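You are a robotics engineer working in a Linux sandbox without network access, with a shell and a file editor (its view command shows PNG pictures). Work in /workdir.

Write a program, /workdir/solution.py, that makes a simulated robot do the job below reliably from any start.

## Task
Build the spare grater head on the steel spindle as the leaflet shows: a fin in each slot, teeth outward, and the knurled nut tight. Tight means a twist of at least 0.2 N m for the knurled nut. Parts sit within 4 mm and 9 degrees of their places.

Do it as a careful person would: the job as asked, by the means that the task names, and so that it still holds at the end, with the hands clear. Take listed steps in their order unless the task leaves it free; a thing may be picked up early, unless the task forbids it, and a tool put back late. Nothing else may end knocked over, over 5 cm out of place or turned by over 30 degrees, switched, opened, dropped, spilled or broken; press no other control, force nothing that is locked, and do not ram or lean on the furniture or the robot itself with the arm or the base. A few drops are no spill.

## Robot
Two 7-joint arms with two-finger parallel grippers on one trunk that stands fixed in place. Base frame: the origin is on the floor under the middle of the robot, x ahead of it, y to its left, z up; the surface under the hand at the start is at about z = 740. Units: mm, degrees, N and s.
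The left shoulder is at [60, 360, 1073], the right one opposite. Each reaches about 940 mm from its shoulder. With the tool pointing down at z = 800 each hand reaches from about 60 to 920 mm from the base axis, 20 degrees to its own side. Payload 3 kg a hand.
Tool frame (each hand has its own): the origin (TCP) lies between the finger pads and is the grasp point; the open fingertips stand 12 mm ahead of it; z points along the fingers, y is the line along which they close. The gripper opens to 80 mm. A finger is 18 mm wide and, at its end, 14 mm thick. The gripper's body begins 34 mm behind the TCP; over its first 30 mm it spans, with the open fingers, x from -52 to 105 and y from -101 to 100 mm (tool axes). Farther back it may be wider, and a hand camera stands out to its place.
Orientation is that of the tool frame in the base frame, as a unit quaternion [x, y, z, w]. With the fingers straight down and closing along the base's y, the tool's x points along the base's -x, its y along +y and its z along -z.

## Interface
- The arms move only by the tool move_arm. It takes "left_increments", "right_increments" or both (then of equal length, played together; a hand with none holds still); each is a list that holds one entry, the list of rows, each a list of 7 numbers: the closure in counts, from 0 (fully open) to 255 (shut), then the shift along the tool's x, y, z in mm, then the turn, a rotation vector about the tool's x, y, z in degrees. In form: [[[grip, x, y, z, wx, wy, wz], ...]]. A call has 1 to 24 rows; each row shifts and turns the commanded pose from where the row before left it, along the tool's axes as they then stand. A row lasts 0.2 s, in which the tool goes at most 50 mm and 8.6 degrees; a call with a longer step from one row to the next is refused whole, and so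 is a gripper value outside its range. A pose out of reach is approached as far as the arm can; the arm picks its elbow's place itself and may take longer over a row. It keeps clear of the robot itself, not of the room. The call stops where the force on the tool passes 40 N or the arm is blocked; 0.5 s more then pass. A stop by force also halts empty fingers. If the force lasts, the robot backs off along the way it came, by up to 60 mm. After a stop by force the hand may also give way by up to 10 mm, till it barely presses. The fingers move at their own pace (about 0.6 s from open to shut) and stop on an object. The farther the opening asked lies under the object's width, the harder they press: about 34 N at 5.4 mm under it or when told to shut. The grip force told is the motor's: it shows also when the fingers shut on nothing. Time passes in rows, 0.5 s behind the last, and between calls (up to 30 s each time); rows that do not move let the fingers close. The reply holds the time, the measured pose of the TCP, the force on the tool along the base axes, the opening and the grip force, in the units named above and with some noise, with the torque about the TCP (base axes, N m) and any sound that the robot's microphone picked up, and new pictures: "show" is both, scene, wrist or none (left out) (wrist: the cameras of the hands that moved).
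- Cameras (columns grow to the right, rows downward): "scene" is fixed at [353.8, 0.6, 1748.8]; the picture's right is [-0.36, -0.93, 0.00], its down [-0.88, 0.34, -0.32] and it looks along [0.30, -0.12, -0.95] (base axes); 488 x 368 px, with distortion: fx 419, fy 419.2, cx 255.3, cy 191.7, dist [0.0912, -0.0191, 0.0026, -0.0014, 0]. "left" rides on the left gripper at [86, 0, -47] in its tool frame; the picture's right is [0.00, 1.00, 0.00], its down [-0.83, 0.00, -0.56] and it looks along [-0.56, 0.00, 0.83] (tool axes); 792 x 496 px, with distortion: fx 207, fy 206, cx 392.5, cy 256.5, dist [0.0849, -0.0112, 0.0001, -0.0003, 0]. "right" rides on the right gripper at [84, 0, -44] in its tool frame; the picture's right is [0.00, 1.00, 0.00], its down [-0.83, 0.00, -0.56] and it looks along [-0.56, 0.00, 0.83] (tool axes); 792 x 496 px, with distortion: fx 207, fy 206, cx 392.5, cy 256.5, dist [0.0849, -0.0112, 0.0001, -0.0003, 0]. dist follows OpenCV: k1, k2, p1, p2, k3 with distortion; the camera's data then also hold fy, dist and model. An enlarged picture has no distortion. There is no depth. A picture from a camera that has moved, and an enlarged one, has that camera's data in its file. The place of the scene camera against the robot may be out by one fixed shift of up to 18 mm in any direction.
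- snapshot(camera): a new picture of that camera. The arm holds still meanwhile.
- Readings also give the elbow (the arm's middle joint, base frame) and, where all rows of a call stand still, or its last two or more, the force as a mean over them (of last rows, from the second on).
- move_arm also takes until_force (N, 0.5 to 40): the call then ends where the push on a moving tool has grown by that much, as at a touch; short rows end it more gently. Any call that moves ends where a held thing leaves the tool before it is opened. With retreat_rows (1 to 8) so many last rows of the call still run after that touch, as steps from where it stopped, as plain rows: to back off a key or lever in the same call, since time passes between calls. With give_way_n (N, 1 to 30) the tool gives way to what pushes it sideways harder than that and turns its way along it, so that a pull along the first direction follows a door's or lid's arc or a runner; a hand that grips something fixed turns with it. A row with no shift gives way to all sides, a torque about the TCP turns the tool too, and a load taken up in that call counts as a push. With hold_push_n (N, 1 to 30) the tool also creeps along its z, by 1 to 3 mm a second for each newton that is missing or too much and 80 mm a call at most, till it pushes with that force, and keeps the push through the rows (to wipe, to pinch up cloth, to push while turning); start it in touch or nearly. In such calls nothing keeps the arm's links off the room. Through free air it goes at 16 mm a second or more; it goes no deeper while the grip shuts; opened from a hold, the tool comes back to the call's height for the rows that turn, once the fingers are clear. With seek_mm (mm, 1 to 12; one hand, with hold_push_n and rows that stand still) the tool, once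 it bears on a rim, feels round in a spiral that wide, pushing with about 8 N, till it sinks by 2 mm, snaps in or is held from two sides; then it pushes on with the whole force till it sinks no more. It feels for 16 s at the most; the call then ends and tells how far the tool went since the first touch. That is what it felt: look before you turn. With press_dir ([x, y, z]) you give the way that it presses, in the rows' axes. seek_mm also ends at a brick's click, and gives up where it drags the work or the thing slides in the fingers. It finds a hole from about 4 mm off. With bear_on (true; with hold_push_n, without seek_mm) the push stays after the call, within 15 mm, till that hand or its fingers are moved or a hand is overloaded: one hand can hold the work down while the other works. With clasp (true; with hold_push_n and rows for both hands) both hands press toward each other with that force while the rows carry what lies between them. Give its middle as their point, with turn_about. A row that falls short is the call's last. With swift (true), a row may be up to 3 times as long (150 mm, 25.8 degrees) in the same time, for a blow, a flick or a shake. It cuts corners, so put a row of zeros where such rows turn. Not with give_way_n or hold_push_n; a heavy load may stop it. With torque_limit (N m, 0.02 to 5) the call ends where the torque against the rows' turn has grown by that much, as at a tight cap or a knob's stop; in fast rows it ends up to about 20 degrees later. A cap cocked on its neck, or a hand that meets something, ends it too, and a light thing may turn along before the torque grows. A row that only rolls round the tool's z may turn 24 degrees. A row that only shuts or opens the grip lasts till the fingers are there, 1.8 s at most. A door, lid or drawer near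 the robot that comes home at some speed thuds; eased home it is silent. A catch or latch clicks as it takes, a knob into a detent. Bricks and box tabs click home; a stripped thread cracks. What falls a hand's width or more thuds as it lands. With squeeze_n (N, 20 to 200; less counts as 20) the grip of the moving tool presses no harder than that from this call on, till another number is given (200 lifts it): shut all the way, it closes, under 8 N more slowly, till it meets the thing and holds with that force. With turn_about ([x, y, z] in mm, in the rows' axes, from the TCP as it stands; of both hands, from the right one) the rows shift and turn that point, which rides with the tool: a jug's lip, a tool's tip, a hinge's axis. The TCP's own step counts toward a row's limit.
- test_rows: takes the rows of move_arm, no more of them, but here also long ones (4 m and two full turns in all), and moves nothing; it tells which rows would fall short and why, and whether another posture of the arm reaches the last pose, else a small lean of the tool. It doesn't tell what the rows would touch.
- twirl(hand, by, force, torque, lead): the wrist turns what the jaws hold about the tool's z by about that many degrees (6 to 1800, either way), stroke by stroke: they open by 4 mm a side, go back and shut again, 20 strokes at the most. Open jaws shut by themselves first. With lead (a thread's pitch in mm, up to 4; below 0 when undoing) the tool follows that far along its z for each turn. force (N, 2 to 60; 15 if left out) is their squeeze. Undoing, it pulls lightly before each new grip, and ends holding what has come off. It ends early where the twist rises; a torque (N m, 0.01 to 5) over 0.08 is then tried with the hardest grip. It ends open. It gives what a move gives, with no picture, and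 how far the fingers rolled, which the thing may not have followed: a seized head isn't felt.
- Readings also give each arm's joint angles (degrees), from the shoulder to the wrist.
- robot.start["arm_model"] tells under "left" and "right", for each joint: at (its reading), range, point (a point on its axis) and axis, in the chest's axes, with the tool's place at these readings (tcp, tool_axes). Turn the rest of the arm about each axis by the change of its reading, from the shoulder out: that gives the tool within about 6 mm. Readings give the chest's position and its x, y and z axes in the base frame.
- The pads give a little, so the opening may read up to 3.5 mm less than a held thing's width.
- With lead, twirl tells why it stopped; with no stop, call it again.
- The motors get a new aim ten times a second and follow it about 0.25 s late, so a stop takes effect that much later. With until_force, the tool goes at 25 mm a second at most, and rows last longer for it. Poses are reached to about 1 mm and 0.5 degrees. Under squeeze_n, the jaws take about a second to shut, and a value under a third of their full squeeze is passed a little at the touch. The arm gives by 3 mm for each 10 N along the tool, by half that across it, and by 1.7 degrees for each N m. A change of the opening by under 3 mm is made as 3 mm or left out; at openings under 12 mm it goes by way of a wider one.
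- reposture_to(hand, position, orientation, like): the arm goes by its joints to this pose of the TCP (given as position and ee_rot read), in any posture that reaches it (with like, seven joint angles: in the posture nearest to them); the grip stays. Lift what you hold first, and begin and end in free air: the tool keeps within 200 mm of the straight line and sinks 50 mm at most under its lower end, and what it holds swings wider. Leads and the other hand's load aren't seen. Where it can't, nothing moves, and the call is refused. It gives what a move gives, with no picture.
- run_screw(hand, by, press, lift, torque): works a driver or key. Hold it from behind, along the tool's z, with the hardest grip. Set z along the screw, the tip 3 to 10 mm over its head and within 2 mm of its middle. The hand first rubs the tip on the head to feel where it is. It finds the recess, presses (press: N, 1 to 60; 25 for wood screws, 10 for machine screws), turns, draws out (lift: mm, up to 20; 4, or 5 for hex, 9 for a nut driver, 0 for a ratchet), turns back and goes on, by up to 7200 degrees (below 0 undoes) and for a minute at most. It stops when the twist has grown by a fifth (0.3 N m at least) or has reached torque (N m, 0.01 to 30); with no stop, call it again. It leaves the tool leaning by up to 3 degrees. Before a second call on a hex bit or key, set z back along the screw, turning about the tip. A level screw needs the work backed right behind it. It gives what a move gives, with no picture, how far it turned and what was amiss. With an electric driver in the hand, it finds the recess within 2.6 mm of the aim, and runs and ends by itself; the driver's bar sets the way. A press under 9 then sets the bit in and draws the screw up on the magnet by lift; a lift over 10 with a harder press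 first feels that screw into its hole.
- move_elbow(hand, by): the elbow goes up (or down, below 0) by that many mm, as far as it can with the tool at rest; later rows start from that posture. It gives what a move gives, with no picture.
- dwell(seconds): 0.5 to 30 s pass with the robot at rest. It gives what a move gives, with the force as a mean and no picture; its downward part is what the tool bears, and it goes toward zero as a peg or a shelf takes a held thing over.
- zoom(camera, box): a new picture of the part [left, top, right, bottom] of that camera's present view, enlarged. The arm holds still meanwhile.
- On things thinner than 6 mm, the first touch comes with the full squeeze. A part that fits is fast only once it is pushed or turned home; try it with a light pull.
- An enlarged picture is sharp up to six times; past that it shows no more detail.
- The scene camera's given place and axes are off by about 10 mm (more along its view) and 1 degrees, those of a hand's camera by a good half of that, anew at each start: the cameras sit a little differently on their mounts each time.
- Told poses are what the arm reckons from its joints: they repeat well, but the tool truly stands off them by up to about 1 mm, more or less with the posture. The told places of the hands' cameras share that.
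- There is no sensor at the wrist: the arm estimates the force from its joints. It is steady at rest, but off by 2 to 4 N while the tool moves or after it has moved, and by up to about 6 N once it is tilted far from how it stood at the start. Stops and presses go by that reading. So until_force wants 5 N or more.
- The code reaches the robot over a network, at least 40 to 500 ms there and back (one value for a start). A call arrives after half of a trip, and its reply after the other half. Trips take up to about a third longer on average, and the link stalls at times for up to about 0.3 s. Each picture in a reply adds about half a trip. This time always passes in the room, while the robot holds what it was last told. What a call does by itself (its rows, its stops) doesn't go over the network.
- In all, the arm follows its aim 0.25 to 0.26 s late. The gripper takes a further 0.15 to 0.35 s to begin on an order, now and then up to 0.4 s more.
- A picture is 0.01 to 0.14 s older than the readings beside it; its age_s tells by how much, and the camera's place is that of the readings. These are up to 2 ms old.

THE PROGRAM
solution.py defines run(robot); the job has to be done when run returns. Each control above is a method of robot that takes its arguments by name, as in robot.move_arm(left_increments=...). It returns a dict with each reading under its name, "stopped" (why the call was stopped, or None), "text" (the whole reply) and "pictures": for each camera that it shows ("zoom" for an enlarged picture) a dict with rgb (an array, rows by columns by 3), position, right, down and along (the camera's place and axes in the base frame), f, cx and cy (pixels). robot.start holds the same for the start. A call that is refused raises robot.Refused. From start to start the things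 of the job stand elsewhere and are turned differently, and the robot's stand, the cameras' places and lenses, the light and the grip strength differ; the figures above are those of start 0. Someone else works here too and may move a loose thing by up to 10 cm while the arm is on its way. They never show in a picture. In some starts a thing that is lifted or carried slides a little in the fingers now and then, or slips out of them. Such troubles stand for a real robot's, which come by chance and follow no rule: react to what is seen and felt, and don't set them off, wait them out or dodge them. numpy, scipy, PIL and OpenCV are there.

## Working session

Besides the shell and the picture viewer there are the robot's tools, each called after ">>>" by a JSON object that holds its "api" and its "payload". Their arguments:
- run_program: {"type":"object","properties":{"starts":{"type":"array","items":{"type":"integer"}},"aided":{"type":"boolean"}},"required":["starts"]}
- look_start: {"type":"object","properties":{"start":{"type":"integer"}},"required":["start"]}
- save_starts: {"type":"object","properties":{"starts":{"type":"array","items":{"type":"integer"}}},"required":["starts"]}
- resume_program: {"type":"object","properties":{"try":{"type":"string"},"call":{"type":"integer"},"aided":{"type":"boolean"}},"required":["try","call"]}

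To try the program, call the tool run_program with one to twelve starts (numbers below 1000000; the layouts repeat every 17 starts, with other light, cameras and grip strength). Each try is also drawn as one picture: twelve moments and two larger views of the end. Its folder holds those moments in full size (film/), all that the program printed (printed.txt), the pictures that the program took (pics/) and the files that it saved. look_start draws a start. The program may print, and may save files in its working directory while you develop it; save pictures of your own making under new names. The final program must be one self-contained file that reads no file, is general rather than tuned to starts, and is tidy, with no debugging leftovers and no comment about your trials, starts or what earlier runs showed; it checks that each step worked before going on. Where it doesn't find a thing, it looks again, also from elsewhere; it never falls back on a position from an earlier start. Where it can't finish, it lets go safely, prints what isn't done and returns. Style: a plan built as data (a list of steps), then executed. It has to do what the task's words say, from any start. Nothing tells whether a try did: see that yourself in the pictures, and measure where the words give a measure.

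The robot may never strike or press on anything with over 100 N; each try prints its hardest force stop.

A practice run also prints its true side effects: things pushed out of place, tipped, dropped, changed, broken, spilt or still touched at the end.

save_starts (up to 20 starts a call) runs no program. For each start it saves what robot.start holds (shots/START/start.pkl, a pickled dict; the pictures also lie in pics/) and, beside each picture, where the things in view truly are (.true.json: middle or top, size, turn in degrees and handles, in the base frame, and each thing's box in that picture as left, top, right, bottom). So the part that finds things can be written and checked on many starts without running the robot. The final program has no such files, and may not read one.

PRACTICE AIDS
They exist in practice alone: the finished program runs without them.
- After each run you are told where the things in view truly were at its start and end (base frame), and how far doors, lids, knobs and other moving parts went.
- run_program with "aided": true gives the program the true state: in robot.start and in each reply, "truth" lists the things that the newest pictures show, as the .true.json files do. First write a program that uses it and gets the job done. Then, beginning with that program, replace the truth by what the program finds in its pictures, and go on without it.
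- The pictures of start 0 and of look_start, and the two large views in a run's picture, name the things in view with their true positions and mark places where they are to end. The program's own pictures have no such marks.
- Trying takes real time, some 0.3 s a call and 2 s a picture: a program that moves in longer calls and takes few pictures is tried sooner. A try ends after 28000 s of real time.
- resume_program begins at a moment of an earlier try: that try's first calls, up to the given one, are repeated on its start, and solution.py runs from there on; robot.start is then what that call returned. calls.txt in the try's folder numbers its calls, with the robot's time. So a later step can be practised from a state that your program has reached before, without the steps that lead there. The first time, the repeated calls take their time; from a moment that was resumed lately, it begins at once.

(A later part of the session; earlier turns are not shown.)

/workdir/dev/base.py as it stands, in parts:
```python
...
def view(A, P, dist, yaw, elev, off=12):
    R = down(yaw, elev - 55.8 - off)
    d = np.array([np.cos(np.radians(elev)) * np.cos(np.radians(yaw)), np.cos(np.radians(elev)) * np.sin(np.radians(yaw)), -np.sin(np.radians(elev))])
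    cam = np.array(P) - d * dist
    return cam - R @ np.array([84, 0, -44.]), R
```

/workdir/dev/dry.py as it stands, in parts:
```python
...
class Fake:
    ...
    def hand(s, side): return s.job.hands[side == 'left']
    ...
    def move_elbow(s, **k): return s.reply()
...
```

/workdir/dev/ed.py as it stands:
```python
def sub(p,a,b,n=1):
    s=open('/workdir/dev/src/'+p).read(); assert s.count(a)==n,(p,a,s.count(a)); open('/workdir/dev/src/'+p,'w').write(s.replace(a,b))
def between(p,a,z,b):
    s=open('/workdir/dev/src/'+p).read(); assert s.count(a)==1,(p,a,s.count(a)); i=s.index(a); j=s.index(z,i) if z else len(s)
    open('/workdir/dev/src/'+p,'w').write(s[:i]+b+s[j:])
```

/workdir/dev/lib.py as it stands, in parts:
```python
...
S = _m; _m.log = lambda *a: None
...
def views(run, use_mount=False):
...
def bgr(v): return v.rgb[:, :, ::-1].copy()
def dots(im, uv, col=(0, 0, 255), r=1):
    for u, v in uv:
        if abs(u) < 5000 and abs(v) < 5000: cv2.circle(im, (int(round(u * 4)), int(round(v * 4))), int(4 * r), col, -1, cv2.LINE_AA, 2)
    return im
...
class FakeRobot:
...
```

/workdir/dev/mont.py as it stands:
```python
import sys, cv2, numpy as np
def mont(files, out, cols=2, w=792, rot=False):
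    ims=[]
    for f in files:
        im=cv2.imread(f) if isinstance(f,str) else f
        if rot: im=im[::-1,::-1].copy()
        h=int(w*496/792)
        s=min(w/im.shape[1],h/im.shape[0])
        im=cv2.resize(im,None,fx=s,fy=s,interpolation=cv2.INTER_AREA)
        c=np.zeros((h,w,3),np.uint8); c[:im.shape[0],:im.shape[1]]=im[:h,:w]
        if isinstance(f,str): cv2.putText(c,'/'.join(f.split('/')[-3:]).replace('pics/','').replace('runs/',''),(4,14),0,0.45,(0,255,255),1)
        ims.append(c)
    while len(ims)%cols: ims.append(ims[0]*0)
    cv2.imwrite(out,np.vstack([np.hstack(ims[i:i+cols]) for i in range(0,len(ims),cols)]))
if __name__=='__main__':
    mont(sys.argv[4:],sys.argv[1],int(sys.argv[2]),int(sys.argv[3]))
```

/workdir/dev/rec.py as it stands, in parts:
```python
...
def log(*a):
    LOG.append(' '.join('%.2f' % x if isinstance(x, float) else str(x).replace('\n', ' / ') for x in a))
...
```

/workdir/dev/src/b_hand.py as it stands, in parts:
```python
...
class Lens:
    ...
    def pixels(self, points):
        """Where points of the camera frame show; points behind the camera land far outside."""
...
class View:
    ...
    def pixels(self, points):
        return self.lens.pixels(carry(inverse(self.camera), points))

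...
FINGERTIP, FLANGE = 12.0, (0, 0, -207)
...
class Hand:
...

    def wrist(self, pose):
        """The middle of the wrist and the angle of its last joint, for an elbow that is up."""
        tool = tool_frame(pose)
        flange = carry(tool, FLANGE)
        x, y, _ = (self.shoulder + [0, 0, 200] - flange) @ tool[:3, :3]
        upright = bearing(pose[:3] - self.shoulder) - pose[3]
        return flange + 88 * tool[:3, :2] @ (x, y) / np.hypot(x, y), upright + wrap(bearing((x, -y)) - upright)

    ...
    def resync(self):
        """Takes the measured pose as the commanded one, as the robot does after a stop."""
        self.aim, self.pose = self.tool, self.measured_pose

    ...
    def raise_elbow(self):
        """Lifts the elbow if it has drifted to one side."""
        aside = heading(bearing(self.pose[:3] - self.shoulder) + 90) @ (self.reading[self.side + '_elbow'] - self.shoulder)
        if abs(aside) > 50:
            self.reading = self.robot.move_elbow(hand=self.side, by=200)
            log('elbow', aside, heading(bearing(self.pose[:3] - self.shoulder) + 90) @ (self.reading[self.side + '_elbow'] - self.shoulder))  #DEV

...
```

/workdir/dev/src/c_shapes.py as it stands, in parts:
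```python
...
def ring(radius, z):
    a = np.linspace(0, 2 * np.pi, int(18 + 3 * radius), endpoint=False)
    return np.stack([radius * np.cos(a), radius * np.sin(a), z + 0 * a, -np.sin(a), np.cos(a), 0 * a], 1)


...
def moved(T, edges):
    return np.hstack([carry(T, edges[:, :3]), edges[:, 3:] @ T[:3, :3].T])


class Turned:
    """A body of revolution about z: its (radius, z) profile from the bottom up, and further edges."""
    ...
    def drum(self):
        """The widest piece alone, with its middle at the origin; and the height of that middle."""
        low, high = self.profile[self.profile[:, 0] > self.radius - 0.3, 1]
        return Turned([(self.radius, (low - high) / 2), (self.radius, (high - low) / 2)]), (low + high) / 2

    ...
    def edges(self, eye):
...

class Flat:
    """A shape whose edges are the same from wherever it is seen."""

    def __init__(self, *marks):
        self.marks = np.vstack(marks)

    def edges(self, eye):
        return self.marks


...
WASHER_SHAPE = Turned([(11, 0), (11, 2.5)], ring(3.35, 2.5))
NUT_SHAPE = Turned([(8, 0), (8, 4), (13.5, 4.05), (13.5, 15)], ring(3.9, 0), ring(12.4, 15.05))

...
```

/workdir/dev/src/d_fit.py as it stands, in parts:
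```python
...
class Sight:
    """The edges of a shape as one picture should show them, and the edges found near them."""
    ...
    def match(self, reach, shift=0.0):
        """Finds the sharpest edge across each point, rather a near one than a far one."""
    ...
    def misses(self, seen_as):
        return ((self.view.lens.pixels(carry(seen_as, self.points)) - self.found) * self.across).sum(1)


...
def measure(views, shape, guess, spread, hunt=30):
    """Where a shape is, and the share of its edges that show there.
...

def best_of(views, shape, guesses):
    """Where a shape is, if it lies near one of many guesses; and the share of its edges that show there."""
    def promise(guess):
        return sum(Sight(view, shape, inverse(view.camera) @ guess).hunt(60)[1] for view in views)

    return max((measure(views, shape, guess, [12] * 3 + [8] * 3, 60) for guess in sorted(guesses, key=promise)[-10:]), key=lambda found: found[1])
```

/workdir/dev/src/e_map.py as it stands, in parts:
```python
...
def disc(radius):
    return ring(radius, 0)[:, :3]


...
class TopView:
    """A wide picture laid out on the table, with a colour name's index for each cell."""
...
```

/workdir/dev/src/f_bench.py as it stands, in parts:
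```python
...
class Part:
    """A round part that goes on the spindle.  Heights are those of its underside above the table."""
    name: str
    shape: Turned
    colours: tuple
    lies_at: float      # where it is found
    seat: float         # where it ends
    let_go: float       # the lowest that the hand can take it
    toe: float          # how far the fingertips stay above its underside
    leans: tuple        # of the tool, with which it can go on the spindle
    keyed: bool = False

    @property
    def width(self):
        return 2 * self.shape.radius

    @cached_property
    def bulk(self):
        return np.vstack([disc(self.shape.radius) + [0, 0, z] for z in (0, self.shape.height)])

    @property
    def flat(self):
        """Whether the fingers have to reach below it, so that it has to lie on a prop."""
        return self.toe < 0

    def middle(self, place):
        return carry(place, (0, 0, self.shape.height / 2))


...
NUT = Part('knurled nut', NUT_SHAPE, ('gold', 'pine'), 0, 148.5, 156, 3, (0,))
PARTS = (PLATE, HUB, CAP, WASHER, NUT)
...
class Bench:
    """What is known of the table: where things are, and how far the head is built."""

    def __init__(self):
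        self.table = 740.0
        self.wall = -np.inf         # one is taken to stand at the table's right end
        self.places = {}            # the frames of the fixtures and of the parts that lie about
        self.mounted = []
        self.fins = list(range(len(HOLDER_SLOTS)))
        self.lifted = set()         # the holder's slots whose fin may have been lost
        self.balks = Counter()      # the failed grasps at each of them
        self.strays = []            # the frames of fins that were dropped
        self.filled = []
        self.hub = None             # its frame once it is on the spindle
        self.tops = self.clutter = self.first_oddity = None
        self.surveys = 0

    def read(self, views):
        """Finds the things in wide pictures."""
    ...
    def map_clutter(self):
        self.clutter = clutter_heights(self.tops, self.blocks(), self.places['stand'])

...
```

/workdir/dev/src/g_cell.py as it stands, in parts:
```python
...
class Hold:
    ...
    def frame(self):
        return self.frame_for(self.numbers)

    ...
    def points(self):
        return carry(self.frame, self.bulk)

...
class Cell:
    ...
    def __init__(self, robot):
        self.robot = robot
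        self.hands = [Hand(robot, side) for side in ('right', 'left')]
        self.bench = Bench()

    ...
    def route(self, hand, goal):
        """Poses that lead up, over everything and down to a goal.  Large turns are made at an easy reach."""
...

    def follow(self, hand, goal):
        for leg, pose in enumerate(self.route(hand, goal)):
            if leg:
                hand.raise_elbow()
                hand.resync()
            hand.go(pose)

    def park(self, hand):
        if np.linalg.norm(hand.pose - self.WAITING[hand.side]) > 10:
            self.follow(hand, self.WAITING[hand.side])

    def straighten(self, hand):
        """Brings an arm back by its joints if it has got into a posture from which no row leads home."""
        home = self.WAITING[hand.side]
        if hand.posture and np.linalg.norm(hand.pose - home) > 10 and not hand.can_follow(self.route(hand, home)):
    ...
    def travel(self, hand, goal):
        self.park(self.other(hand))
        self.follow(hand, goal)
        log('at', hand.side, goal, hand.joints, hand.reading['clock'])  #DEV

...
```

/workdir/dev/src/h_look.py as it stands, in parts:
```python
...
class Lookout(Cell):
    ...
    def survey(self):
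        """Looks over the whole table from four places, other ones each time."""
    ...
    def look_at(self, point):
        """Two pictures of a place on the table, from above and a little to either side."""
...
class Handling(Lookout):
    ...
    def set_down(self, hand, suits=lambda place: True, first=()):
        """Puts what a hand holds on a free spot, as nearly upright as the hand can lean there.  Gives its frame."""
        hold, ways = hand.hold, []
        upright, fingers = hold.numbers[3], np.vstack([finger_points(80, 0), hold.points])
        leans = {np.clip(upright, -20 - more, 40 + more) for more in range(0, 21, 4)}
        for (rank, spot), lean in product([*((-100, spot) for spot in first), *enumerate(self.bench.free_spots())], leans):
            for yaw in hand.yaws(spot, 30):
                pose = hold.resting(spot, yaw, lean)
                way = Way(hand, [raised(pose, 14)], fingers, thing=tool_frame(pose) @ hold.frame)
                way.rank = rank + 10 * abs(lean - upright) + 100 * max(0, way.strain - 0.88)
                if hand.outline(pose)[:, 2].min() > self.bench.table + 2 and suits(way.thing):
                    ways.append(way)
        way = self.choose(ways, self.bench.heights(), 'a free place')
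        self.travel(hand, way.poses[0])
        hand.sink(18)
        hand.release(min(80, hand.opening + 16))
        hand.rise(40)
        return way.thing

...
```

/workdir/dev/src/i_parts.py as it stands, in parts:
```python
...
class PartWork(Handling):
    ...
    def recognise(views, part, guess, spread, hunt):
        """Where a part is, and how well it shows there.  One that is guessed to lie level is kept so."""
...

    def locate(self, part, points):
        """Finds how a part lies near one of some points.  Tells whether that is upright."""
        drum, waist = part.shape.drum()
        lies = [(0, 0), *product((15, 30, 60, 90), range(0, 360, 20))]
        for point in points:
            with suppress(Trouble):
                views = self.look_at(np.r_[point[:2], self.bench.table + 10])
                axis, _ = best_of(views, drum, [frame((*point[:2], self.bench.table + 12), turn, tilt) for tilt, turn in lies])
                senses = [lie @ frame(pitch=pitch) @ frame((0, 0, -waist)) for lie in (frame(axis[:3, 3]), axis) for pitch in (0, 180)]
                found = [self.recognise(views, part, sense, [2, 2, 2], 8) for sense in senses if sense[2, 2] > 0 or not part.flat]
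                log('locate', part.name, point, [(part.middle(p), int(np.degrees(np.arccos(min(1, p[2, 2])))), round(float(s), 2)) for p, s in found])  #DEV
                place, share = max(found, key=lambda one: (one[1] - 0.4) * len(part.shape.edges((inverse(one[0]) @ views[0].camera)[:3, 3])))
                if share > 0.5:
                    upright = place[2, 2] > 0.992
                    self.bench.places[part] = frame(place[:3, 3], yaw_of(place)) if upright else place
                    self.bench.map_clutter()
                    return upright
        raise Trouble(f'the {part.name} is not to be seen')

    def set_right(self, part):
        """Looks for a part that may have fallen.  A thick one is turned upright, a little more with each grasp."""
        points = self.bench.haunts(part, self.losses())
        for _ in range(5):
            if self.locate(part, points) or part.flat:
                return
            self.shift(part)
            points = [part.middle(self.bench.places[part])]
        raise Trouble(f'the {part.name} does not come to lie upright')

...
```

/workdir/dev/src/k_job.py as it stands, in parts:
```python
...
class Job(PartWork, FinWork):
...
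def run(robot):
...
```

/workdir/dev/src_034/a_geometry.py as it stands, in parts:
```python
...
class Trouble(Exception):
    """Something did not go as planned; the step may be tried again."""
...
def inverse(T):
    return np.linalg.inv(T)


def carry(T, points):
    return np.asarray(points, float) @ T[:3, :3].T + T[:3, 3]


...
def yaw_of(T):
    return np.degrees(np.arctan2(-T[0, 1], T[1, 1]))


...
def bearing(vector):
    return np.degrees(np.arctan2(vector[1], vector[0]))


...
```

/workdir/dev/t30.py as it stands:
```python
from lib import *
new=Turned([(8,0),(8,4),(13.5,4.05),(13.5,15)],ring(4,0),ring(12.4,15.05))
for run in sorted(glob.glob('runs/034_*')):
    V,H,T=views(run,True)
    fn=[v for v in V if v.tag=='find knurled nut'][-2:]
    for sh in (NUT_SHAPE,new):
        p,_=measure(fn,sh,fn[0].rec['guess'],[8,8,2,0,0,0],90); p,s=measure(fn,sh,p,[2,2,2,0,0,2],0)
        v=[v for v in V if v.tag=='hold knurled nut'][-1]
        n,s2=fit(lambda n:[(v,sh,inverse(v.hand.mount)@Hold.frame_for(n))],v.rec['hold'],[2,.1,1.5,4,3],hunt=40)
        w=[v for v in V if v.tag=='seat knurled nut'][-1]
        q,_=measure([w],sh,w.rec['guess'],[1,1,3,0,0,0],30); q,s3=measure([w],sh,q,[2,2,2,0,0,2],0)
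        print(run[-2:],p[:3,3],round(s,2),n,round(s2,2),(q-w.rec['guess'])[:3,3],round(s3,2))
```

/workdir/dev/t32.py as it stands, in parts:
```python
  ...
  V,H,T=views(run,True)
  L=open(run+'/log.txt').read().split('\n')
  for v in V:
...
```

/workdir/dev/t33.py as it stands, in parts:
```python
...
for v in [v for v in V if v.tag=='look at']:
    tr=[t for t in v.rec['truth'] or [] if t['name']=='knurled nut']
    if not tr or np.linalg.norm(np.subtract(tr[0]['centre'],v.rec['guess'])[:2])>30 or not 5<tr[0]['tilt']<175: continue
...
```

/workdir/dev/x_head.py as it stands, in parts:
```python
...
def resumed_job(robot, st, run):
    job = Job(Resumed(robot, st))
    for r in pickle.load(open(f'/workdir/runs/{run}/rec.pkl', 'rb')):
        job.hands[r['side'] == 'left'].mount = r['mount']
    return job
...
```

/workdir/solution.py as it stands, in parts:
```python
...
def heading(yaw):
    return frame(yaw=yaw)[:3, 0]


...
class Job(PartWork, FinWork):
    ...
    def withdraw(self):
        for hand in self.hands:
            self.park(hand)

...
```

View /workdir/tmp/m.png

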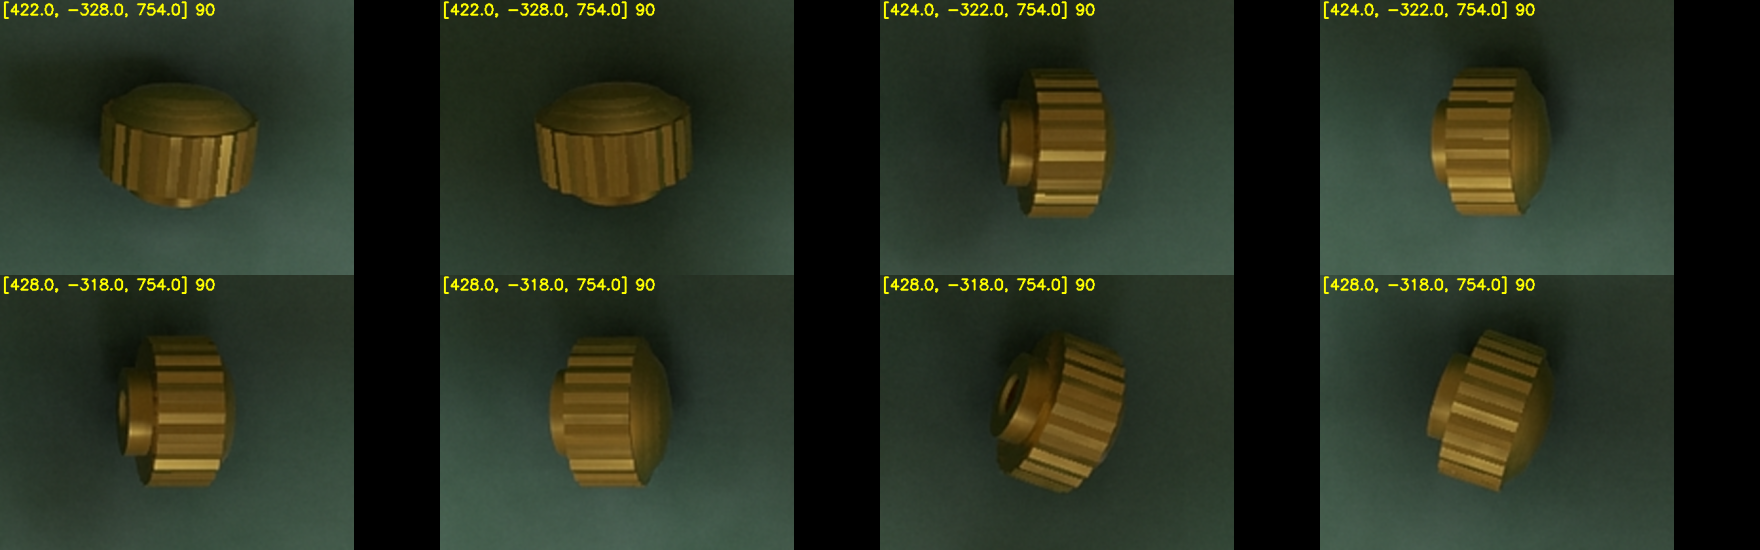

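```bash
cd /workdir/dev; export OMP_NUM_THREADS=1; python3 - <<'E'
from ed import *
sub('d_fit.py',"def best_of(views, shape, guesses):","def best_of(views, shape, guesses, count=10):")
sub('d_fit.py',"""    return max((measure(views, shape, guess, [12] * 3 + [8] * 3, 60) for guess in sorted(guesses, key=promise)[-10:]), key=lambda found: found[1])""",
"""    fits = [measure(views, shape, guess, [12] * 3 + [8] * 3, 60) for guess in sorted(guesses, key=promise)[-count:]]
    return max(fits, key=lambda found: found[1])""")
sub('f_bench.py',"""        return np.vstack([disc(self.shape.radius) + [0, 0, z] for z in (0, self.shape.height)])""","""        return np.vstack([disc(radius) + [0, 0, z] for radius, z in self.shape.profile])""")
between('i_parts.py',"    def locate(self, part, points):","    def set_right(self, part):",'''    def lies_of(self, part, point):
        """The frames in which a part may lie near a point, each with how much speaks for it."""
        views, (drum, waist) = self.look_at(point), part.shape.drum()
        for tilt in (0, 20, 55, 90):
            axis, _ = best_of(views, drum, [frame(point, turn, tilt) for turn in range(0, 360 if tilt else 1, 15)], 4)
            for pitch in (0, 180):
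                guess = (axis if tilt else frame(axis[:3, 3])) @ frame(pitch=pitch) @ frame((0, 0, -waist))
                place, share = self.recognise(views, part, guess, [2, 2, 2], 8)
                log('  lie', part.name, tilt, part.middle(place), int(np.degrees(np.arccos(np.clip(place[2, 2], -1, 1)))), share)  #DEV
                if share > 0.5 and carry(place, part.bulk)[:, 2].min() > self.bench.table - 3 and (place[2, 2] > 0 or not part.flat):
                    yield place, (share - 0.45) * len(part.shape.edges((inverse(place) @ views[0].camera)[:3, 3]))

    def locate(self, part, points):
        """Finds how a part lies near one of some points.  Tells whether that is upright."""
        for point in points:
            with suppress(Trouble):
                place, _ = max(self.lies_of(part, np.r_[point[:2], self.bench.table + 12]), key=lambda lie: lie[1], default=(None, 0))
                log('locate', part.name, point, None if place is None else (part.middle(place), int(np.degrees(np.arccos(np.clip(place[2, 2], -1, 1))))))  #DEV
                if place is not None:
                    upright = place[2, 2] > 0.992
                    self.bench.places[part] = frame(place[:3, 3], yaw_of(place)) if upright else place
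                    self.bench.map_clutter()
                    return upright
        raise Trouble(f'the {part.name} is not to be seen')

''')
E
cd ..; cat > dev/t31.py <<'E'
from lib import *
import time
def test(run):
    V,H,T=views(run,True)
    L=open(run+'/log.txt').read().split('\n')
    job=S.Job(FakeRobot(int(run.split('start')[-1]))); job.bench.table=739.5; job.bench.map_clutter=lambda:None
    for v in V:
        if v.tag=='survey': TopView(v,740)
    la=[v for v in V if v.tag=='look at']
    for a,b in zip(la[::2],la[1::2]):
        line=next((l for l in L[a.rec['line']:a.rec['line']+12] if l.startswith('locate')),None)
        if not line: continue
        part=next(p for p in PARTS if p.name in line); a.hand.mount=a.rec['mount']
        tr=[t for t in (a.rec['truth'] or [])+(b.rec['truth'] or []) if t['name'].split()[-1]==part.name.split()[-1] and np.linalg.norm(np.subtract(t['centre'],a.rec['guess'])[:2])<60]
        out=[]; S.log=lambda *x: out.append(f'{x[4]}:{x[5]:.2f}') if x[0]=='  lie' else None
        job.look_at=lambda p:[a,b]; t=time.process_time()
        try:
            up=job.locate(part,[a.rec['guess']]); p=job.bench.places[part]; r=(part.middle(p).round().tolist(),int(np.degrees(np.arccos(np.clip(p[2,2],-1,1)))))
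        except Trouble as e: r='none'
        if tr or r!='none': print(part.name[-6:],(tr[0]['centre'],tr[0]['tilt']) if tr else '-','=>',r,'|',' '.join(out),'%.0fs'%(time.process_time()-t))
for r in sys.argv[1:]: test(r)
E
python3 dev/t31.py runs/039_start11 runs/038_start10 > /tmp/a.txt 2>&1 & python3 dev/t31.py runs/036_start11 runs/037_start10 > /tmp/b.txt 2>&1; wait; cat /tmp/a.txt /tmp/b.txt
```

```text
ed nut ([657.0, -278.0, 750.0], 180) => ([657.0, -279.0, 753.0], 180) | 0:0.59 180:0.85 16:0.47 178:0.77 43:0.34 137:0.41 99:0.29 72:0.35 6s
ed nut ([422.0, -328.0, 754.0], 90) => ([424.0, -328.0, 754.0], 86) | 0:0.39 180:0.49 14:0.44 166:0.46 40:0.44 138:0.39 86:0.69 90:0.59 6s
ed nut ([369.0, -228.0, 750.0], 180) => ([369.0, -228.0, 752.0], 180) | 0:0.59 180:0.80 16:0.47 151:0.48 64:0.34 114:0.43 99:0.40 69:0.35 6s
ed nut ([424.0, -322.0, 754.0], 90) => ([423.0, -321.0, 754.0], 88) | 0:0.33 180:0.32 24:0.50 154:0.52 49:0.44 127:0.45 84:0.67 88:0.71 6s
ed nut ([428.0, -318.0, 754.0], 90) => none | 0:0.14 180:0.14 24:0.14 159:0.06 62:0.21 121:0.15 91:0.10 79:0.13 6s
ed nut ([428.0, -318.0, 754.0], 90) => ([427.0, -318.0, 754.0], 88) | 0:0.39 180:0.38 23:0.45 163:0.44 40:0.45 137:0.43 84:0.66 88:0.72 6s
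ed nut ([428.0, -318.0, 754.0], 90) => ([430.0, -320.0, 754.0], 90) | 0:0.25 180:0.36 13:0.36 166:0.42 48:0.40 128:0.38 90:0.77 89:0.79 6s
ed nut ([428.0, -318.0, 754.0], 90) => ([427.0, -318.0, 754.0], 88) | 0:0.37 180:0.43 23:0.46 153:0.46 49:0.43 128:0.44 88:0.75 83:0.69 5s
ed nut ([428.0, -318.0, 754.0], 90) => ([427.0, -317.0, 753.0], 89) | 0:0.34 180:0.43 15:0.45 159:0.40 49:0.45 129:0.42 83:0.64 89:0.75 6s
ed nut ([574.0, -36.0, 750.0], 0) => ([574.0, -37.0, 750.0], 0) | 0:0.68 180:0.59 16:0.55 148:0.39 19:0.58 146:0.44 80:0.37 94:0.35 6s
ed nut ([657.0, -278.0, 750.0], 180) => ([657.0, -279.0, 752.0], 180) | 0:0.59 180:0.84 20:0.44 171:0.73 41:0.36 136:0.28 78:0.37 90:0.32 6s
ed nut ([657.0, -278.0, 750.0], 180) => ([657.0, -278.0, 752.0], 180) | 0:0.58 180:0.80 18:0.46 177:0.74 65:0.44 112:0.45 90:0.35 91:0.36 6s
ed nut ([657.0, -278.0, 750.0], 180) => ([657.0, -278.0, 752.0], 180) | 0:0.57 180:0.82 20:0.42 170:0.65 63:0.42 114:0.44 83:0.00 87:0.17 6s
 plate ([575.0, 160.0, 748.0], 12) => ([576.0, 160.0, 749.0], 12) | 0:0.51 180:0.53 12:0.84 167:0.80 12:0.84 146:0.47 107:0.11 68:0.24 6s
 plate ([570.0, 165.0, 747.0], 10) => ([571.0, 166.0, 748.0], 9) | 0:0.58 180:0.55 9:0.86 170:0.82 9:0.87 170:0.84 65:0.22 102:0.23 6s
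ed hub ([591.0, -19.0, 755.0], 162) => ([590.0, -18.0, 754.0], 162) | 0:0.17 180:0.27 17:0.54 162:0.93 17:0.54 162:0.93 87:0.15 92:0.19 8s
ed hub ([591.0, -19.0, 755.0], 162) => ([591.0, -19.0, 755.0], 161) | 0:0.25 180:0.39 17:0.55 161:0.93 23:0.34 156:0.54 77:0.15 102:0.15 9s
ed hub ([418.0, -327.0, 768.0], 90) => ([417.0, -328.0, 769.0], 90) | 0:0.14 180:0.14 22:0.14 157:0.16 62:0.24 116:0.31 90:0.97 89:0.63 8s
ed hub ([413.0, -330.0, 747.0], 0) => ([414.0, -330.0, 747.0], 0) | 0:0.94 180:0.91 0:0.94 178:0.89 30:0.32 150:0.43 90:0.35 95:0.33 7s
washer ([635.0, -118.0, 759.0], 0) => ([635.0, -118.0, 760.0], 0) | 0:0.90 180:0.88 2:0.93 177:0.90 25:0.79 151:0.89 93:0.00 85:0.00 5s
ed nut ([574.0, -36.0, 750.0], 0) => ([574.0, -36.0, 750.0], 0) | 0:0.66 180:0.61 20:0.52 147:0.40 18:0.55 145:0.40 84:0.36 93:0.35 5s
ed nut ([574.0, -36.0, 750.0], 0) => ([573.0, -36.0, 749.0], 0) | 0:0.88 180:0.61 21:0.62 150:0.36 24:0.58 147:0.39 92:0.49 72:0.40 5s
ed nut ([574.0, -36.0, 750.0], 0) => ([573.0, -36.0, 749.0], 0) | 0:0.87 180:0.59 21:0.60 149:0.40 21:0.59 147:0.37 107:0.42 65:0.43 5s
 plate ([571.0, 193.0, 747.0], 11) => ([570.0, 195.0, 750.0], 10) | 0:0.60 180:0.57 10:0.87 169:0.84 10:0.87 169:0.84 92:0.24 87:0.27 5s
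ed hub ([629.0, -173.0, 747.0], 0) => ([628.0, -172.0, 748.0], 0) | 0:0.93 180:0.89 0:0.92 178:0.90 40:0.46 150:0.50 99:0.25 81:0.26 9s
washer ([571.0, 154.0, 749.0], 0) => ([571.0, 154.0, 751.0], 0) | 0:0.90 180:0.86 0:0.90 179:0.85 25:0.66 152:0.72 114:0.23 74:0.39 5s
```

```bash
cd /workdir; export OMP_NUM_THREADS=1; cat > dev/t34.py <<'E'
from lib import *
V,H,T=views('runs/039_start11',True)
job=S.Job(FakeRobot(11)); job.bench.table=739.5
for v in V:
    if v.tag=='survey': TopView(v,740)
la=[v for v in V if v.tag=='look at']; ims=[]
for a,b in zip(la[::2],la[1::2]):
    tr=[t for t in a.rec['truth'] or [] if t['name']=='knurled nut']
    if not tr or np.linalg.norm(np.subtract(tr[0]['centre'],a.rec['guess'])[:2])>30 or not 5<tr[0]['tilt']<175: continue
    a.hand.mount=a.rec['mount']; job.look_at=lambda p:[a,b]
    f=sorted(job.lies_of(NUT,np.r_[a.rec['guess'][:2],751.5]),key=lambda l:-l[1])
    print([(int(bearing(p[:3,2])),round(float(s))) for p,s in f])
    for v in (a,b):
        c=v.pixels(np.array([tr[0]['centre']]))[0].astype(int); o=c-[60,50]
        im=cv2.resize(bgr(v)[o[1]:o[1]+100,o[0]:o[0]+120],None,fx=3,fy=3,interpolation=cv2.INTER_CUBIC)
        ims.append(dots(im,(Sight(v,NUT_SHAPE,inverse(v.camera)@f[0][0]).pixels-o+.5)*3-.5))
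mont(ims[:12],'tmp/m.png',6,300)
E
python3 dev/t34.py
```

```text
[(-179, 42), (0, 26)]
[(-30, 46), (151, 42)]
[(-30, 50), (151, 41)]
[(149, 59), (-29, 59)]
[(-30, 55), (151, 47)]
[(-30, 55), (151, 37)]
```

View /workdir/tmp/m.png

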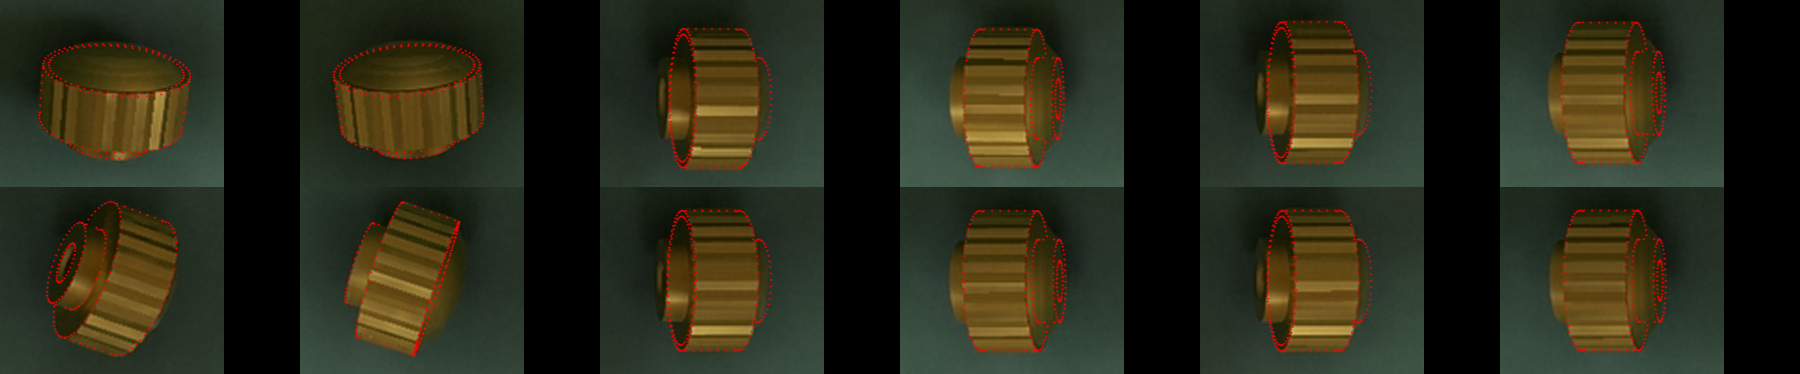

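```bash
cd /workdir; export OMP_NUM_THREADS=1; cat > dev/t35.py <<'E'
from lib import *
cache='/tmp/lies.pkl'
def ev(views,shape,place,sig,base):
    tot=0
    for v in views:
        seen=inverse(v.camera)@place; s=Sight(v,shape,seen); s.match(3)
        tot+=np.sum(s.weight*np.exp(-0.5*(s.misses(seen)/sig)**2)-base)
    return tot
def go(run):
    V,H,T=views(run,True); L=open(run+'/log.txt').read().split('\n')
    job=S.Job(FakeRobot(11)); job.bench.table=739.5
    for v in V:
        if v.tag=='survey': TopView(v,740)
    la=[v for v in V if v.tag=='look at']
    for a,b in zip(la[::2],la[1::2]):
        line=next((l for l in L[a.rec['line']:a.rec['line']+12] if l.startswith('locate')),None)
        if not line: continue
        part=next(p for p in PARTS if p.name in line); a.hand.mount=a.rec['mount']
        tr=[t for t in (a.rec['truth'] or [])+(b.rec['truth'] or []) if t['name'].split()[-1]==part.name.split()[-1] and np.linalg.norm(np.subtract(t['centre'],a.rec['guess'])[:2])<30]
        if not tr: continue
        job.look_at=lambda p:[a,b]
        f=[p for p,_ in job.lies_of(part,np.r_[a.rec['guess'][:2],751.5])]
        print(part.name[-5:],tr[0]['tilt'],end=' ')
        for sig,base in ((1,.3),(1,.45),(.6,.3)):
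            r=sorted([(round(ev([a,b],part.shape,p,sig,base)),int(np.degrees(np.arccos(np.clip(p[2,2],-1,1)))),int(bearing(p[:3,2]))) for p in f])[::-1]
            print('|',*[f'{e}@{t}'+(f'/{y}' if 70<t<110 else '') for e,t,y in r[:3]],end=' ')
        print()
for r in sys.argv[1:]: go(r)
E
python3 dev/t35.py runs/039_start11 runs/038_start10 > /tmp/a.txt 2>&1 & python3 dev/t35.py runs/036_start11 runs/037_start10 > /tmp/b.txt 2>&1; wait; cat /tmp/a.txt /tmp/b.txt
```

```text
d nut 180 | 195@180 185@178 87@0 | 135@180 126@178 41@0 | 164@180 142@178 69@0 
d nut 90 | 112@86/-179 83@90/0 | 60@86/-179 26@90/0 | 52@86/-179 34@90/0 
d nut 180 | 189@180 82@0 | 130@180 35@0 | 157@180 64@0 
d nut 90 | 120@88/-30 109@84/151 | 64@88/-30 54@84/151 | 66@88/-30 45@84/151 
d nut 90 | 121@88/-30 108@84/151 | 65@88/-30 53@84/151 | 66@88/-30 50@84/151 
d nut 90 | 156@90/149 135@89/-29 | 100@90/149 79@89/-29 | 106@90/149 74@89/-29 
d nut 90 | 123@88/-30 101@83/151 | 67@88/-30 45@83/151 | 64@88/-30 34@83/151 
d nut 90 | 124@89/-30 98@83/151 | 68@89/-30 43@83/151 | 65@89/-30 39@83/151 
d nut 0 | 114@0 74@180 63@16 | 68@0 17@16 15@180 | 75@0 34@180 13@16 
d nut 180 | 135@180 107@171 63@0 | 76@180 48@171 17@0 | 74@180 41@171 25@0 
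d nut 180 | 168@180 156@177 81@0 | 109@180 97@177 34@0 | 134@180 109@177 56@0 
d nut 180 | 160@180 99@170 71@0 | 101@180 40@170 24@0 | 114@180 41@170 38@0 
plate 12 | 197@12 196@12 50@0 | 140@12 140@12 -7@0 | 153@12 153@12 -6@0 
plate 10 | 207@9 207@9 64@0 | 150@9 150@9 7@0 | 167@9 167@9 1@0 
d hub 162 | 154@162 149@162 111@17 | 107@162 102@162 30@17 | 95@162 89@162 69@17 
d hub 162 | 196@161 137@17 | 141@161 49@17 | 149@161 99@17 
d hub 90 | 200@90/0 135@89/179 | 142@90/0 43@89/179 | 141@90/0 73@89/179 
d hub 0 | 307@0 294@0 172@178 | 218@0 205@0 117@178 | 219@0 199@0 118@178 
asher 0 | 128@2 124@0 85@25 | 95@2 91@0 52@25 | 112@2 108@0 49@25 
d nut 0 | 126@0 86@180 59@20 | 79@0 27@180 14@20 | 90@0 53@180 10@20 
d nut 0 | 174@0 101@180 82@24 | 127@0 42@180 37@24 | 152@0 73@180 37@24 
d nut 0 | 176@0 103@180 65@21 | 130@0 44@180 20@21 | 154@0 73@180 19@21 
plate 11 | 205@10 204@10 87@0 | 149@10 148@10 30@0 | 163@10 162@10 25@0 
d hub 0 | 320@0 316@0 180@178 | 230@0 226@0 124@178 | 238@0 231@0 128@178 
asher 0 | 131@0 130@0 76@25 | 99@0 98@0 43@25 | 116@0 115@0 34@25 
```

```bash
cd /workdir/dev; export OMP_NUM_THREADS=1; python3 - <<'E'
from ed import *
sub('c_shapes.py','''class Flat:
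''','''class Domed(Turned):
    """A turned body with a piece of a ball on top."""

    def __init__(self, profile, ball_radius, ball_z, *marks):
        super().__init__(profile, *marks)
        self.ball_radius, self.ball = ball_radius, np.array([0, 0, ball_z])

    def edges(self, eye):
        edges, sight = super().edges(eye), eye - self.ball
        facing = frame(self.ball, bearing(sight), bearing((sight[2], np.hypot(*sight[:2]))))
        skyline = moved(facing, ring(self.ball_radius, self.ball_radius ** 2 / np.linalg.norm(sight)))
        passing = edges[:, :3] + 6 * (eye - edges[:, :3]) / np.linalg.norm(sight)
        behind = (passing[:, 2] > self.height) & (np.linalg.norm(passing - self.ball, axis=1) < self.ball_radius)
        return np.vstack([edges[~behind], skyline[skyline[:, 2] > self.height]])


class Flat:
''')
sub('c_shapes.py',"NUT_SHAPE = Turned([(8, 0), (8, 4), (13.5, 4.05), (13.5, 15)], ring(3.9, 0), ring(12.4, 15.05))","NUT_SHAPE = Domed([(8, 0), (8, 4), (13.5, 4.05), (13.5, 15)], 17.9, 2.1, ring(3.9, 0))")
E
cd ..; sed -i 's/^new=.*/new=Domed([(8,0),(8,4),(13.5,4.05),(13.5,15)],17.9,2.1,ring(3.9,0),ring(12.4,15.05))/' dev/t30.py
python3 dev/t35.py runs/039_start11 runs/038_start10 > /tmp/a.txt 2>&1 & python3 dev/t30.py > /tmp/b.txt 2>&1; wait; cat /tmp/a.txt /tmp/b.txt
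```

```text
d nut 180 | 195@180 185@178 115@0 | 135@180 126@178 85@0 | 164@180 142@178 103@0 
d nut 90 | 131@89/179 87@89/0 30@21 | 94@89/179 26@89/0 2@21 | 103@89/179 28@89/0 10@21 
d nut 180 | 189@180 114@0 29@15 | 130@180 84@0 0@15 | 157@180 99@0 0@15 
d nut 90 | 164@89/150 100@89/-29 | 114@89/150 50@89/-29 | 122@89/150 58@89/-29 
d nut 90 | 163@89/150 105@89/-29 | 114@89/150 55@89/-29 | 125@89/150 64@89/-29 
d nut 90 | 156@89/150 128@89/-30 | 107@89/150 78@89/-30 | 118@89/150 75@89/-30 
d nut 90 | 155@89/150 105@90/-29 | 105@89/150 56@90/-29 | 114@89/150 65@90/-29 
d nut 90 | 159@89/150 99@90/-29 | 110@89/150 50@90/-29 | 118@89/150 57@90/-29 
d nut 0 | 94@0 74@180 42@18 | 64@0 15@180 13@18 | 66@0 34@180 8@18 
26 [464.69  90.37 740.71] 0.68 [   1.22   -0.04   15.14   -0.06 -164.86] 0.78 [-0.34 -0.93  0.92] 0.79
26 [464.57  90.38 740.6 ] 0.75 [   1.15   -0.04   15.17    0.03 -164.84] 0.8 [-0.34 -0.92  0.9 ] 0.88
27 [578.24  54.15 740.65] 0.72 [-0.08 -0.04 14.83 -0.08 45.04] 0.71 [-1.27  0.24  1.87] 0.79
27 [578.22  54.08 740.66] 0.81 [-0.55  0.   15.06  0.3  45.12] 0.81 [-1.26  0.24  1.43] 0.86
28 [ 652.51 -439.64  741.72] 0.67 [-0.88 -0.03 14.52 -0.76 89.84] 0.71 [-0.92 -0.93 -0.49] 0.55
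28 [ 652.52 -439.92  741.43] 0.71 [-0.82 -0.03 14.47 -0.64 89.83] 0.74 [-0.2  -1.08  3.21] 0.84
34 [ 820.7  -290.48  741.48] 0.81 [-0.   -0.   14.5  -0.24 19.73] 0.65 [ 0.87  1.59 -1.92] 0.53
34 [ 820.65 -290.45  741.54] 0.83 [-0.43  0.   14.7   0.22 19.69] 0.75 [1.   0.84 1.52] 0.82
```

```bash
cd /workdir/dev; export OMP_NUM_THREADS=1; python3 - <<'E'
from ed import *
sub('c_shapes.py',"17.9, 2.1, ring(3.9, 0))","17.9, 2.1, ring(3.9, 0), ring(12.4, 15.05))")
sub('i_parts.py',"""(share - 0.45) * len(part.shape.edges((inverse(place) @ views[0].camera)[:3, 3]))""",
"""(share - 0.45) * sum(len(part.shape.edges((inverse(place) @ view.camera)[:3, 3])) for view in views)""")
E
cd ..; sed -i 's/int(np.degrees(np.arccos(np.clip(p\[2,2\],-1,1)))))$/int(np.degrees(np.arccos(np.clip(p[2,2],-1,1)))),int(bearing(p[:3,2])))/' dev/t31.py
python3 dev/t31.py runs/039_start11 runs/038_start10 > /tmp/a.txt 2>&1 & python3 dev/t31.py runs/036_start11 runs/037_start10 > /tmp/b.txt 2>&1; wait; cat /tmp/a.txt /tmp/b.txt | grep nut
```

```text
ed nut ([657.0, -278.0, 750.0], 180) => ([657.0, -279.0, 753.0], 180, 0) | 0:0.59 180:0.85 16:0.47 178:0.77 43:0.34 137:0.41 99:0.31 83:0.32 6s
ed nut ([422.0, -328.0, 754.0], 90) => ([424.0, -328.0, 754.0], 88, 179) | 0:0.39 180:0.49 14:0.44 166:0.46 40:0.43 138:0.39 88:0.84 89:0.64 5s
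ed nut ([369.0, -228.0, 750.0], 180) => ([369.0, -228.0, 752.0], 180, 0) | 0:0.59 180:0.80 16:0.47 151:0.48 63:0.37 114:0.43 97:0.37 68:0.38 6s
ed nut ([424.0, -322.0, 754.0], 90) => ([427.0, -323.0, 754.0], 89, 150) | 0:0.33 180:0.32 24:0.50 154:0.52 49:0.42 127:0.45 89:0.86 89:0.67 6s
ed nut ([428.0, -318.0, 754.0], 90) => none | 0:0.14 180:0.14 24:0.14 159:0.06 55:0.23 121:0.14 85:0.22 79:0.15 5s
ed nut ([428.0, -318.0, 754.0], 90) => ([430.0, -320.0, 754.0], 89, 150) | 0:0.39 180:0.38 23:0.45 163:0.44 40:0.45 137:0.43 89:0.87 89:0.67 6s
ed nut ([428.0, -318.0, 754.0], 90) => ([430.0, -320.0, 754.0], 89, 150) | 0:0.25 180:0.36 13:0.36 166:0.42 49:0.40 128:0.40 89:0.83 89:0.79 6s
ed nut ([428.0, -318.0, 754.0], 90) => ([430.0, -320.0, 754.0], 89, 150) | 0:0.37 180:0.43 23:0.46 153:0.46 49:0.43 129:0.43 89:0.67 89:0.81 5s
ed nut ([428.0, -318.0, 754.0], 90) => ([430.0, -319.0, 753.0], 89, 150) | 0:0.34 180:0.43 15:0.45 159:0.40 48:0.45 130:0.42 89:0.85 89:0.68 6s
ed nut ([574.0, -36.0, 750.0], 0) => ([574.0, -37.0, 750.0], 0, 0) | 0:0.68 180:0.59 16:0.55 148:0.39 19:0.58 146:0.44 87:0.32 94:0.32 5s
ed nut ([657.0, -278.0, 750.0], 180) => ([657.0, -279.0, 752.0], 180, 0) | 0:0.59 180:0.84 20:0.44 171:0.73 41:0.36 136:0.28 80:0.35 93:0.38 6s
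ed nut ([657.0, -278.0, 750.0], 180) => ([657.0, -278.0, 752.0], 180, 0) | 0:0.58 180:0.80 18:0.46 177:0.74 64:0.46 112:0.44 98:0.41 94:0.43 5s
ed nut ([657.0, -278.0, 750.0], 180) => ([657.0, -278.0, 752.0], 180, 0) | 0:0.57 180:0.82 20:0.42 170:0.65 63:0.46 114:0.44 83:0.00 85:0.24 6s
ed nut ([574.0, -36.0, 750.0], 0) => ([574.0, -36.0, 750.0], 0, 0) | 0:0.66 180:0.61 20:0.52 147:0.40 18:0.55 145:0.40 87:0.20 94:0.28 5s
ed nut ([574.0, -36.0, 750.0], 0) => ([573.0, -36.0, 749.0], 0, 0) | 0:0.88 180:0.61 21:0.62 150:0.36 24:0.58 147:0.39 95:0.38 79:0.40 5s
ed nut ([574.0, -36.0, 750.0], 0) => ([573.0, -36.0, 749.0], 0, 0) | 0:0.87 180:0.59 21:0.60 149:0.40 21:0.59 147:0.37 109:0.41 68:0.40 6s
```

```bash
cd /workdir/dev; export OMP_NUM_THREADS=1; python3 - <<'E'
from ed import *
between('g_cell.py',"    def follow(self, hand, goal):","    def park(self, hand):",'''    def follow(self, hand, goal):
        """The elbow may swing out as the hand turns, so the nearer it is to the wall, the shorter are the moves."""
        for leg, pose in enumerate(self.route(hand, goal)):
            share = 0
            while share < 1:
                if leg or share:
                    hand.raise_elbow()
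                    hand.resync()
                span, room = pose - hand.pose, max(20, hand.elbow[1] - self.bench.wall - 75)
                share = min(1, room / (1 + 0.3 * abs(span[1]) + 2.5 * np.linalg.norm(span[3:])))
                hand.go(hand.pose + share * span)
                if hand.elbow[1] < self.bench.wall + 125: log('near wall', hand.elbow, self.bench.wall, hand.pose)  #DEV

''')
sub('g_cell.py',"self.bench = Bench()","self.bench = Bench(wall=self.hands[0].shoulder[1] - 150)")
sub('f_bench.py',"""    def __init__(self):
        self.table = 740.0
        self.wall = -np.inf         # one is taken to stand at the table's right end
""","""    def __init__(self, wall):
        self.table = 740.0
        self.wall = wall            # one is taken to stand at the table's right end; till that is seen, right by the arm
""")
sub('b_hand.py',"""    def wrist(self, pose):""","""    @property
    def elbow(self):
        return np.array(self.reading[self.side + '_elbow'])

    def wrist(self, pose):""")
sub('b_hand.py',"""        aside = heading(bearing(self.pose[:3] - self.shoulder) + 90) @ (self.reading[self.side + '_elbow'] - self.shoulder)
        if abs(aside) > 50:
            self.reading = self.robot.move_elbow(hand=self.side, by=200)
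            log('elbow', aside, heading(bearing(self.pose[:3] - self.shoulder) + 90) @ (self.reading[self.side + '_elbow'] - self.shoulder))  #DEV""",
"""        aside = heading(bearing(carry(self.tool, FLANGE) - self.shoulder) + 90)
        if abs(aside @ (self.elbow - self.shoulder)) > 45:
            before = aside @ (self.elbow - self.shoulder)  #DEV
            self.reading = self.robot.move_elbow(hand=self.side, by=200)
            log('elbow', before, aside @ (self.elbow - self.shoulder))  #DEV""")
sub('h_look.py',"""way.rank = rank + 10 * abs(lean - upright) + 100 * max(0, way.strain - 0.88)""","""way.rank = rank + 10 * abs(lean - upright) + 100 * max(0, way.strain - 0.88) + abs(yaw - hand.pose[3]) / 40""")
E
cd ..; python3 dev/dry.py runs/034_start27 | tail -2
cat > dev/x_elbow.py <<'E'
def _run(robot):
    job = resumed_job(robot, 10, '033_start10'); b = job.bench
    for h in job.hands: job.park(h); h.posture = list(h.joints)
    job.survey(); h = job.hands[0]; log('wall', b.wall)
    _go = h.go
    def go(goal, shift=45):
        _go(goal, shift); log('  go', h.pose, 'elbow', h.elbow)
    h.go = go
    for a, z in (((572, -36, 900, 0, -20), (630, -331, 900, 120, -20)), ((600, -430, 900, -60, 0), (600, -430, 900, 150, 0)), ((450, -330, 900, 0, 50), (450, -330, 900, 150, -20))):
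        try:
            log('LEG'); job.travel(h, np.array(a, float)); log('LEG2'); job.travel(h, np.array(z, float))
        except Trouble as t:
            log('TROUBLE', t); h.resync()
    job.withdraw()
E
cat dev/src/*.py dev/rec.py dev/x_head.py dev/x_elbow.py > solution.py; python3 -m py_compile solution.py
```

```text
The grater head is built.
calls 516 rows 1370 lifts 13 20 s
```

>>> {"api": "resume_program", "payload": {"try": "033_start10", "call": 275, "aided": false}}

```text
start 10: the program ran to its end; ended at 592 s after 89 calls; force stops 0; side effects: gh back was dropped, not set down; gh nut was dropped, not set down; picture: runs/040_start10/film.png
truly, at the start (base frame, mm): brass back plate middle [647.0, 137.0, 760.0], turned -1.0 degrees; slotted hub middle [623.0, -174.0, 747.0], turned 94.0 degrees; toothed fin middle [508.0, 51.0, 772.0], turned 177.0 degrees; toothed fin middle [505.0, 13.0, 772.0], turned 177.0 degrees; toothed fin middle [503.0, -25.0, 772.0], turned 177.0 degrees; toothed fin middle [501.0, -63.0, 772.0], turned 177.0 degrees; toothed fin middle [498.0, -101.0, 772.0], turned 177.0 degrees; toothed fin middle [496.0, -139.0, 772.0], turned 177.0 degrees; toothed fin middle [494.0, -177.0, 772.0], turned 177.0 degrees; toothed fin middle [492.0, -214.0, 772.0], turned 177.0 degrees; nose cap middle [394.0, 47.0, 749.0], turned -104.0 degrees; fibre washer middle [572.0, 138.0, 759.0], turned -1.0 degrees; knurled nut middle [579.0, 54.0, 750.0], turned 94.0 degrees; washer rest middle [612.0, 137.0, 749.0], turned -91.0 degrees; drain disc middle [675.0, 240.0, 755.0], turned 0.0 degrees; perforated sleeve middle [545.0, 285.0, 769.0], turned 0.0 degrees
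truly, at the end (base frame, mm): brass back plate middle [571.0, 193.0, 747.0], turned 39.0 degrees; slotted hub middle [629.0, -173.0, 747.0], turned 96.0 degrees; toothed fin middle [508.0, 51.0, 772.0], turned 177.0 degrees; toothed fin middle [505.0, 13.0, 772.0], turned 177.0 degrees; toothed fin middle [503.0, -25.0, 772.0], turned 177.0 degrees; toothed fin middle [501.0, -63.0, 772.0], turned 177.0 degrees; toothed fin middle [498.0, -101.0, 772.0], turned 177.0 degrees; toothed fin middle [496.0, -139.0, 772.0], turned 177.0 degrees; toothed fin middle [494.0, -177.0, 772.0], turned 177.0 degrees; toothed fin middle [492.0, -215.0, 772.0], turned 177.0 degrees; nose cap middle [490.0, 103.0, 749.0], turned -115.0 degrees; fibre washer middle [571.0, 154.0, 749.0], turned -7.0 degrees; knurled nut middle [574.0, -36.0, 750.0], turned 114.0 degrees; steel cup middle [505.0, 395.0, 757.0], turned 0.0 degrees; perforated sleeve middle [545.0, 285.0, 769.0], turned 0.0 degrees; head leaflet middle [880.0, -237.0, 873.0], turned -89.0 degrees
```

```bash
cd /workdir; awk '/^wall/{f=1} f' runs/040*/log.txt | grep -v '^near\|^at' | sed 's/\.[0-9]*//g; s/  */ /g' | cut -c1-120 | head -120 | paste - - | column -t -s$'\t'; grep -c . runs/040*/log.txt
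```

```text
99bash: column: command not found
```

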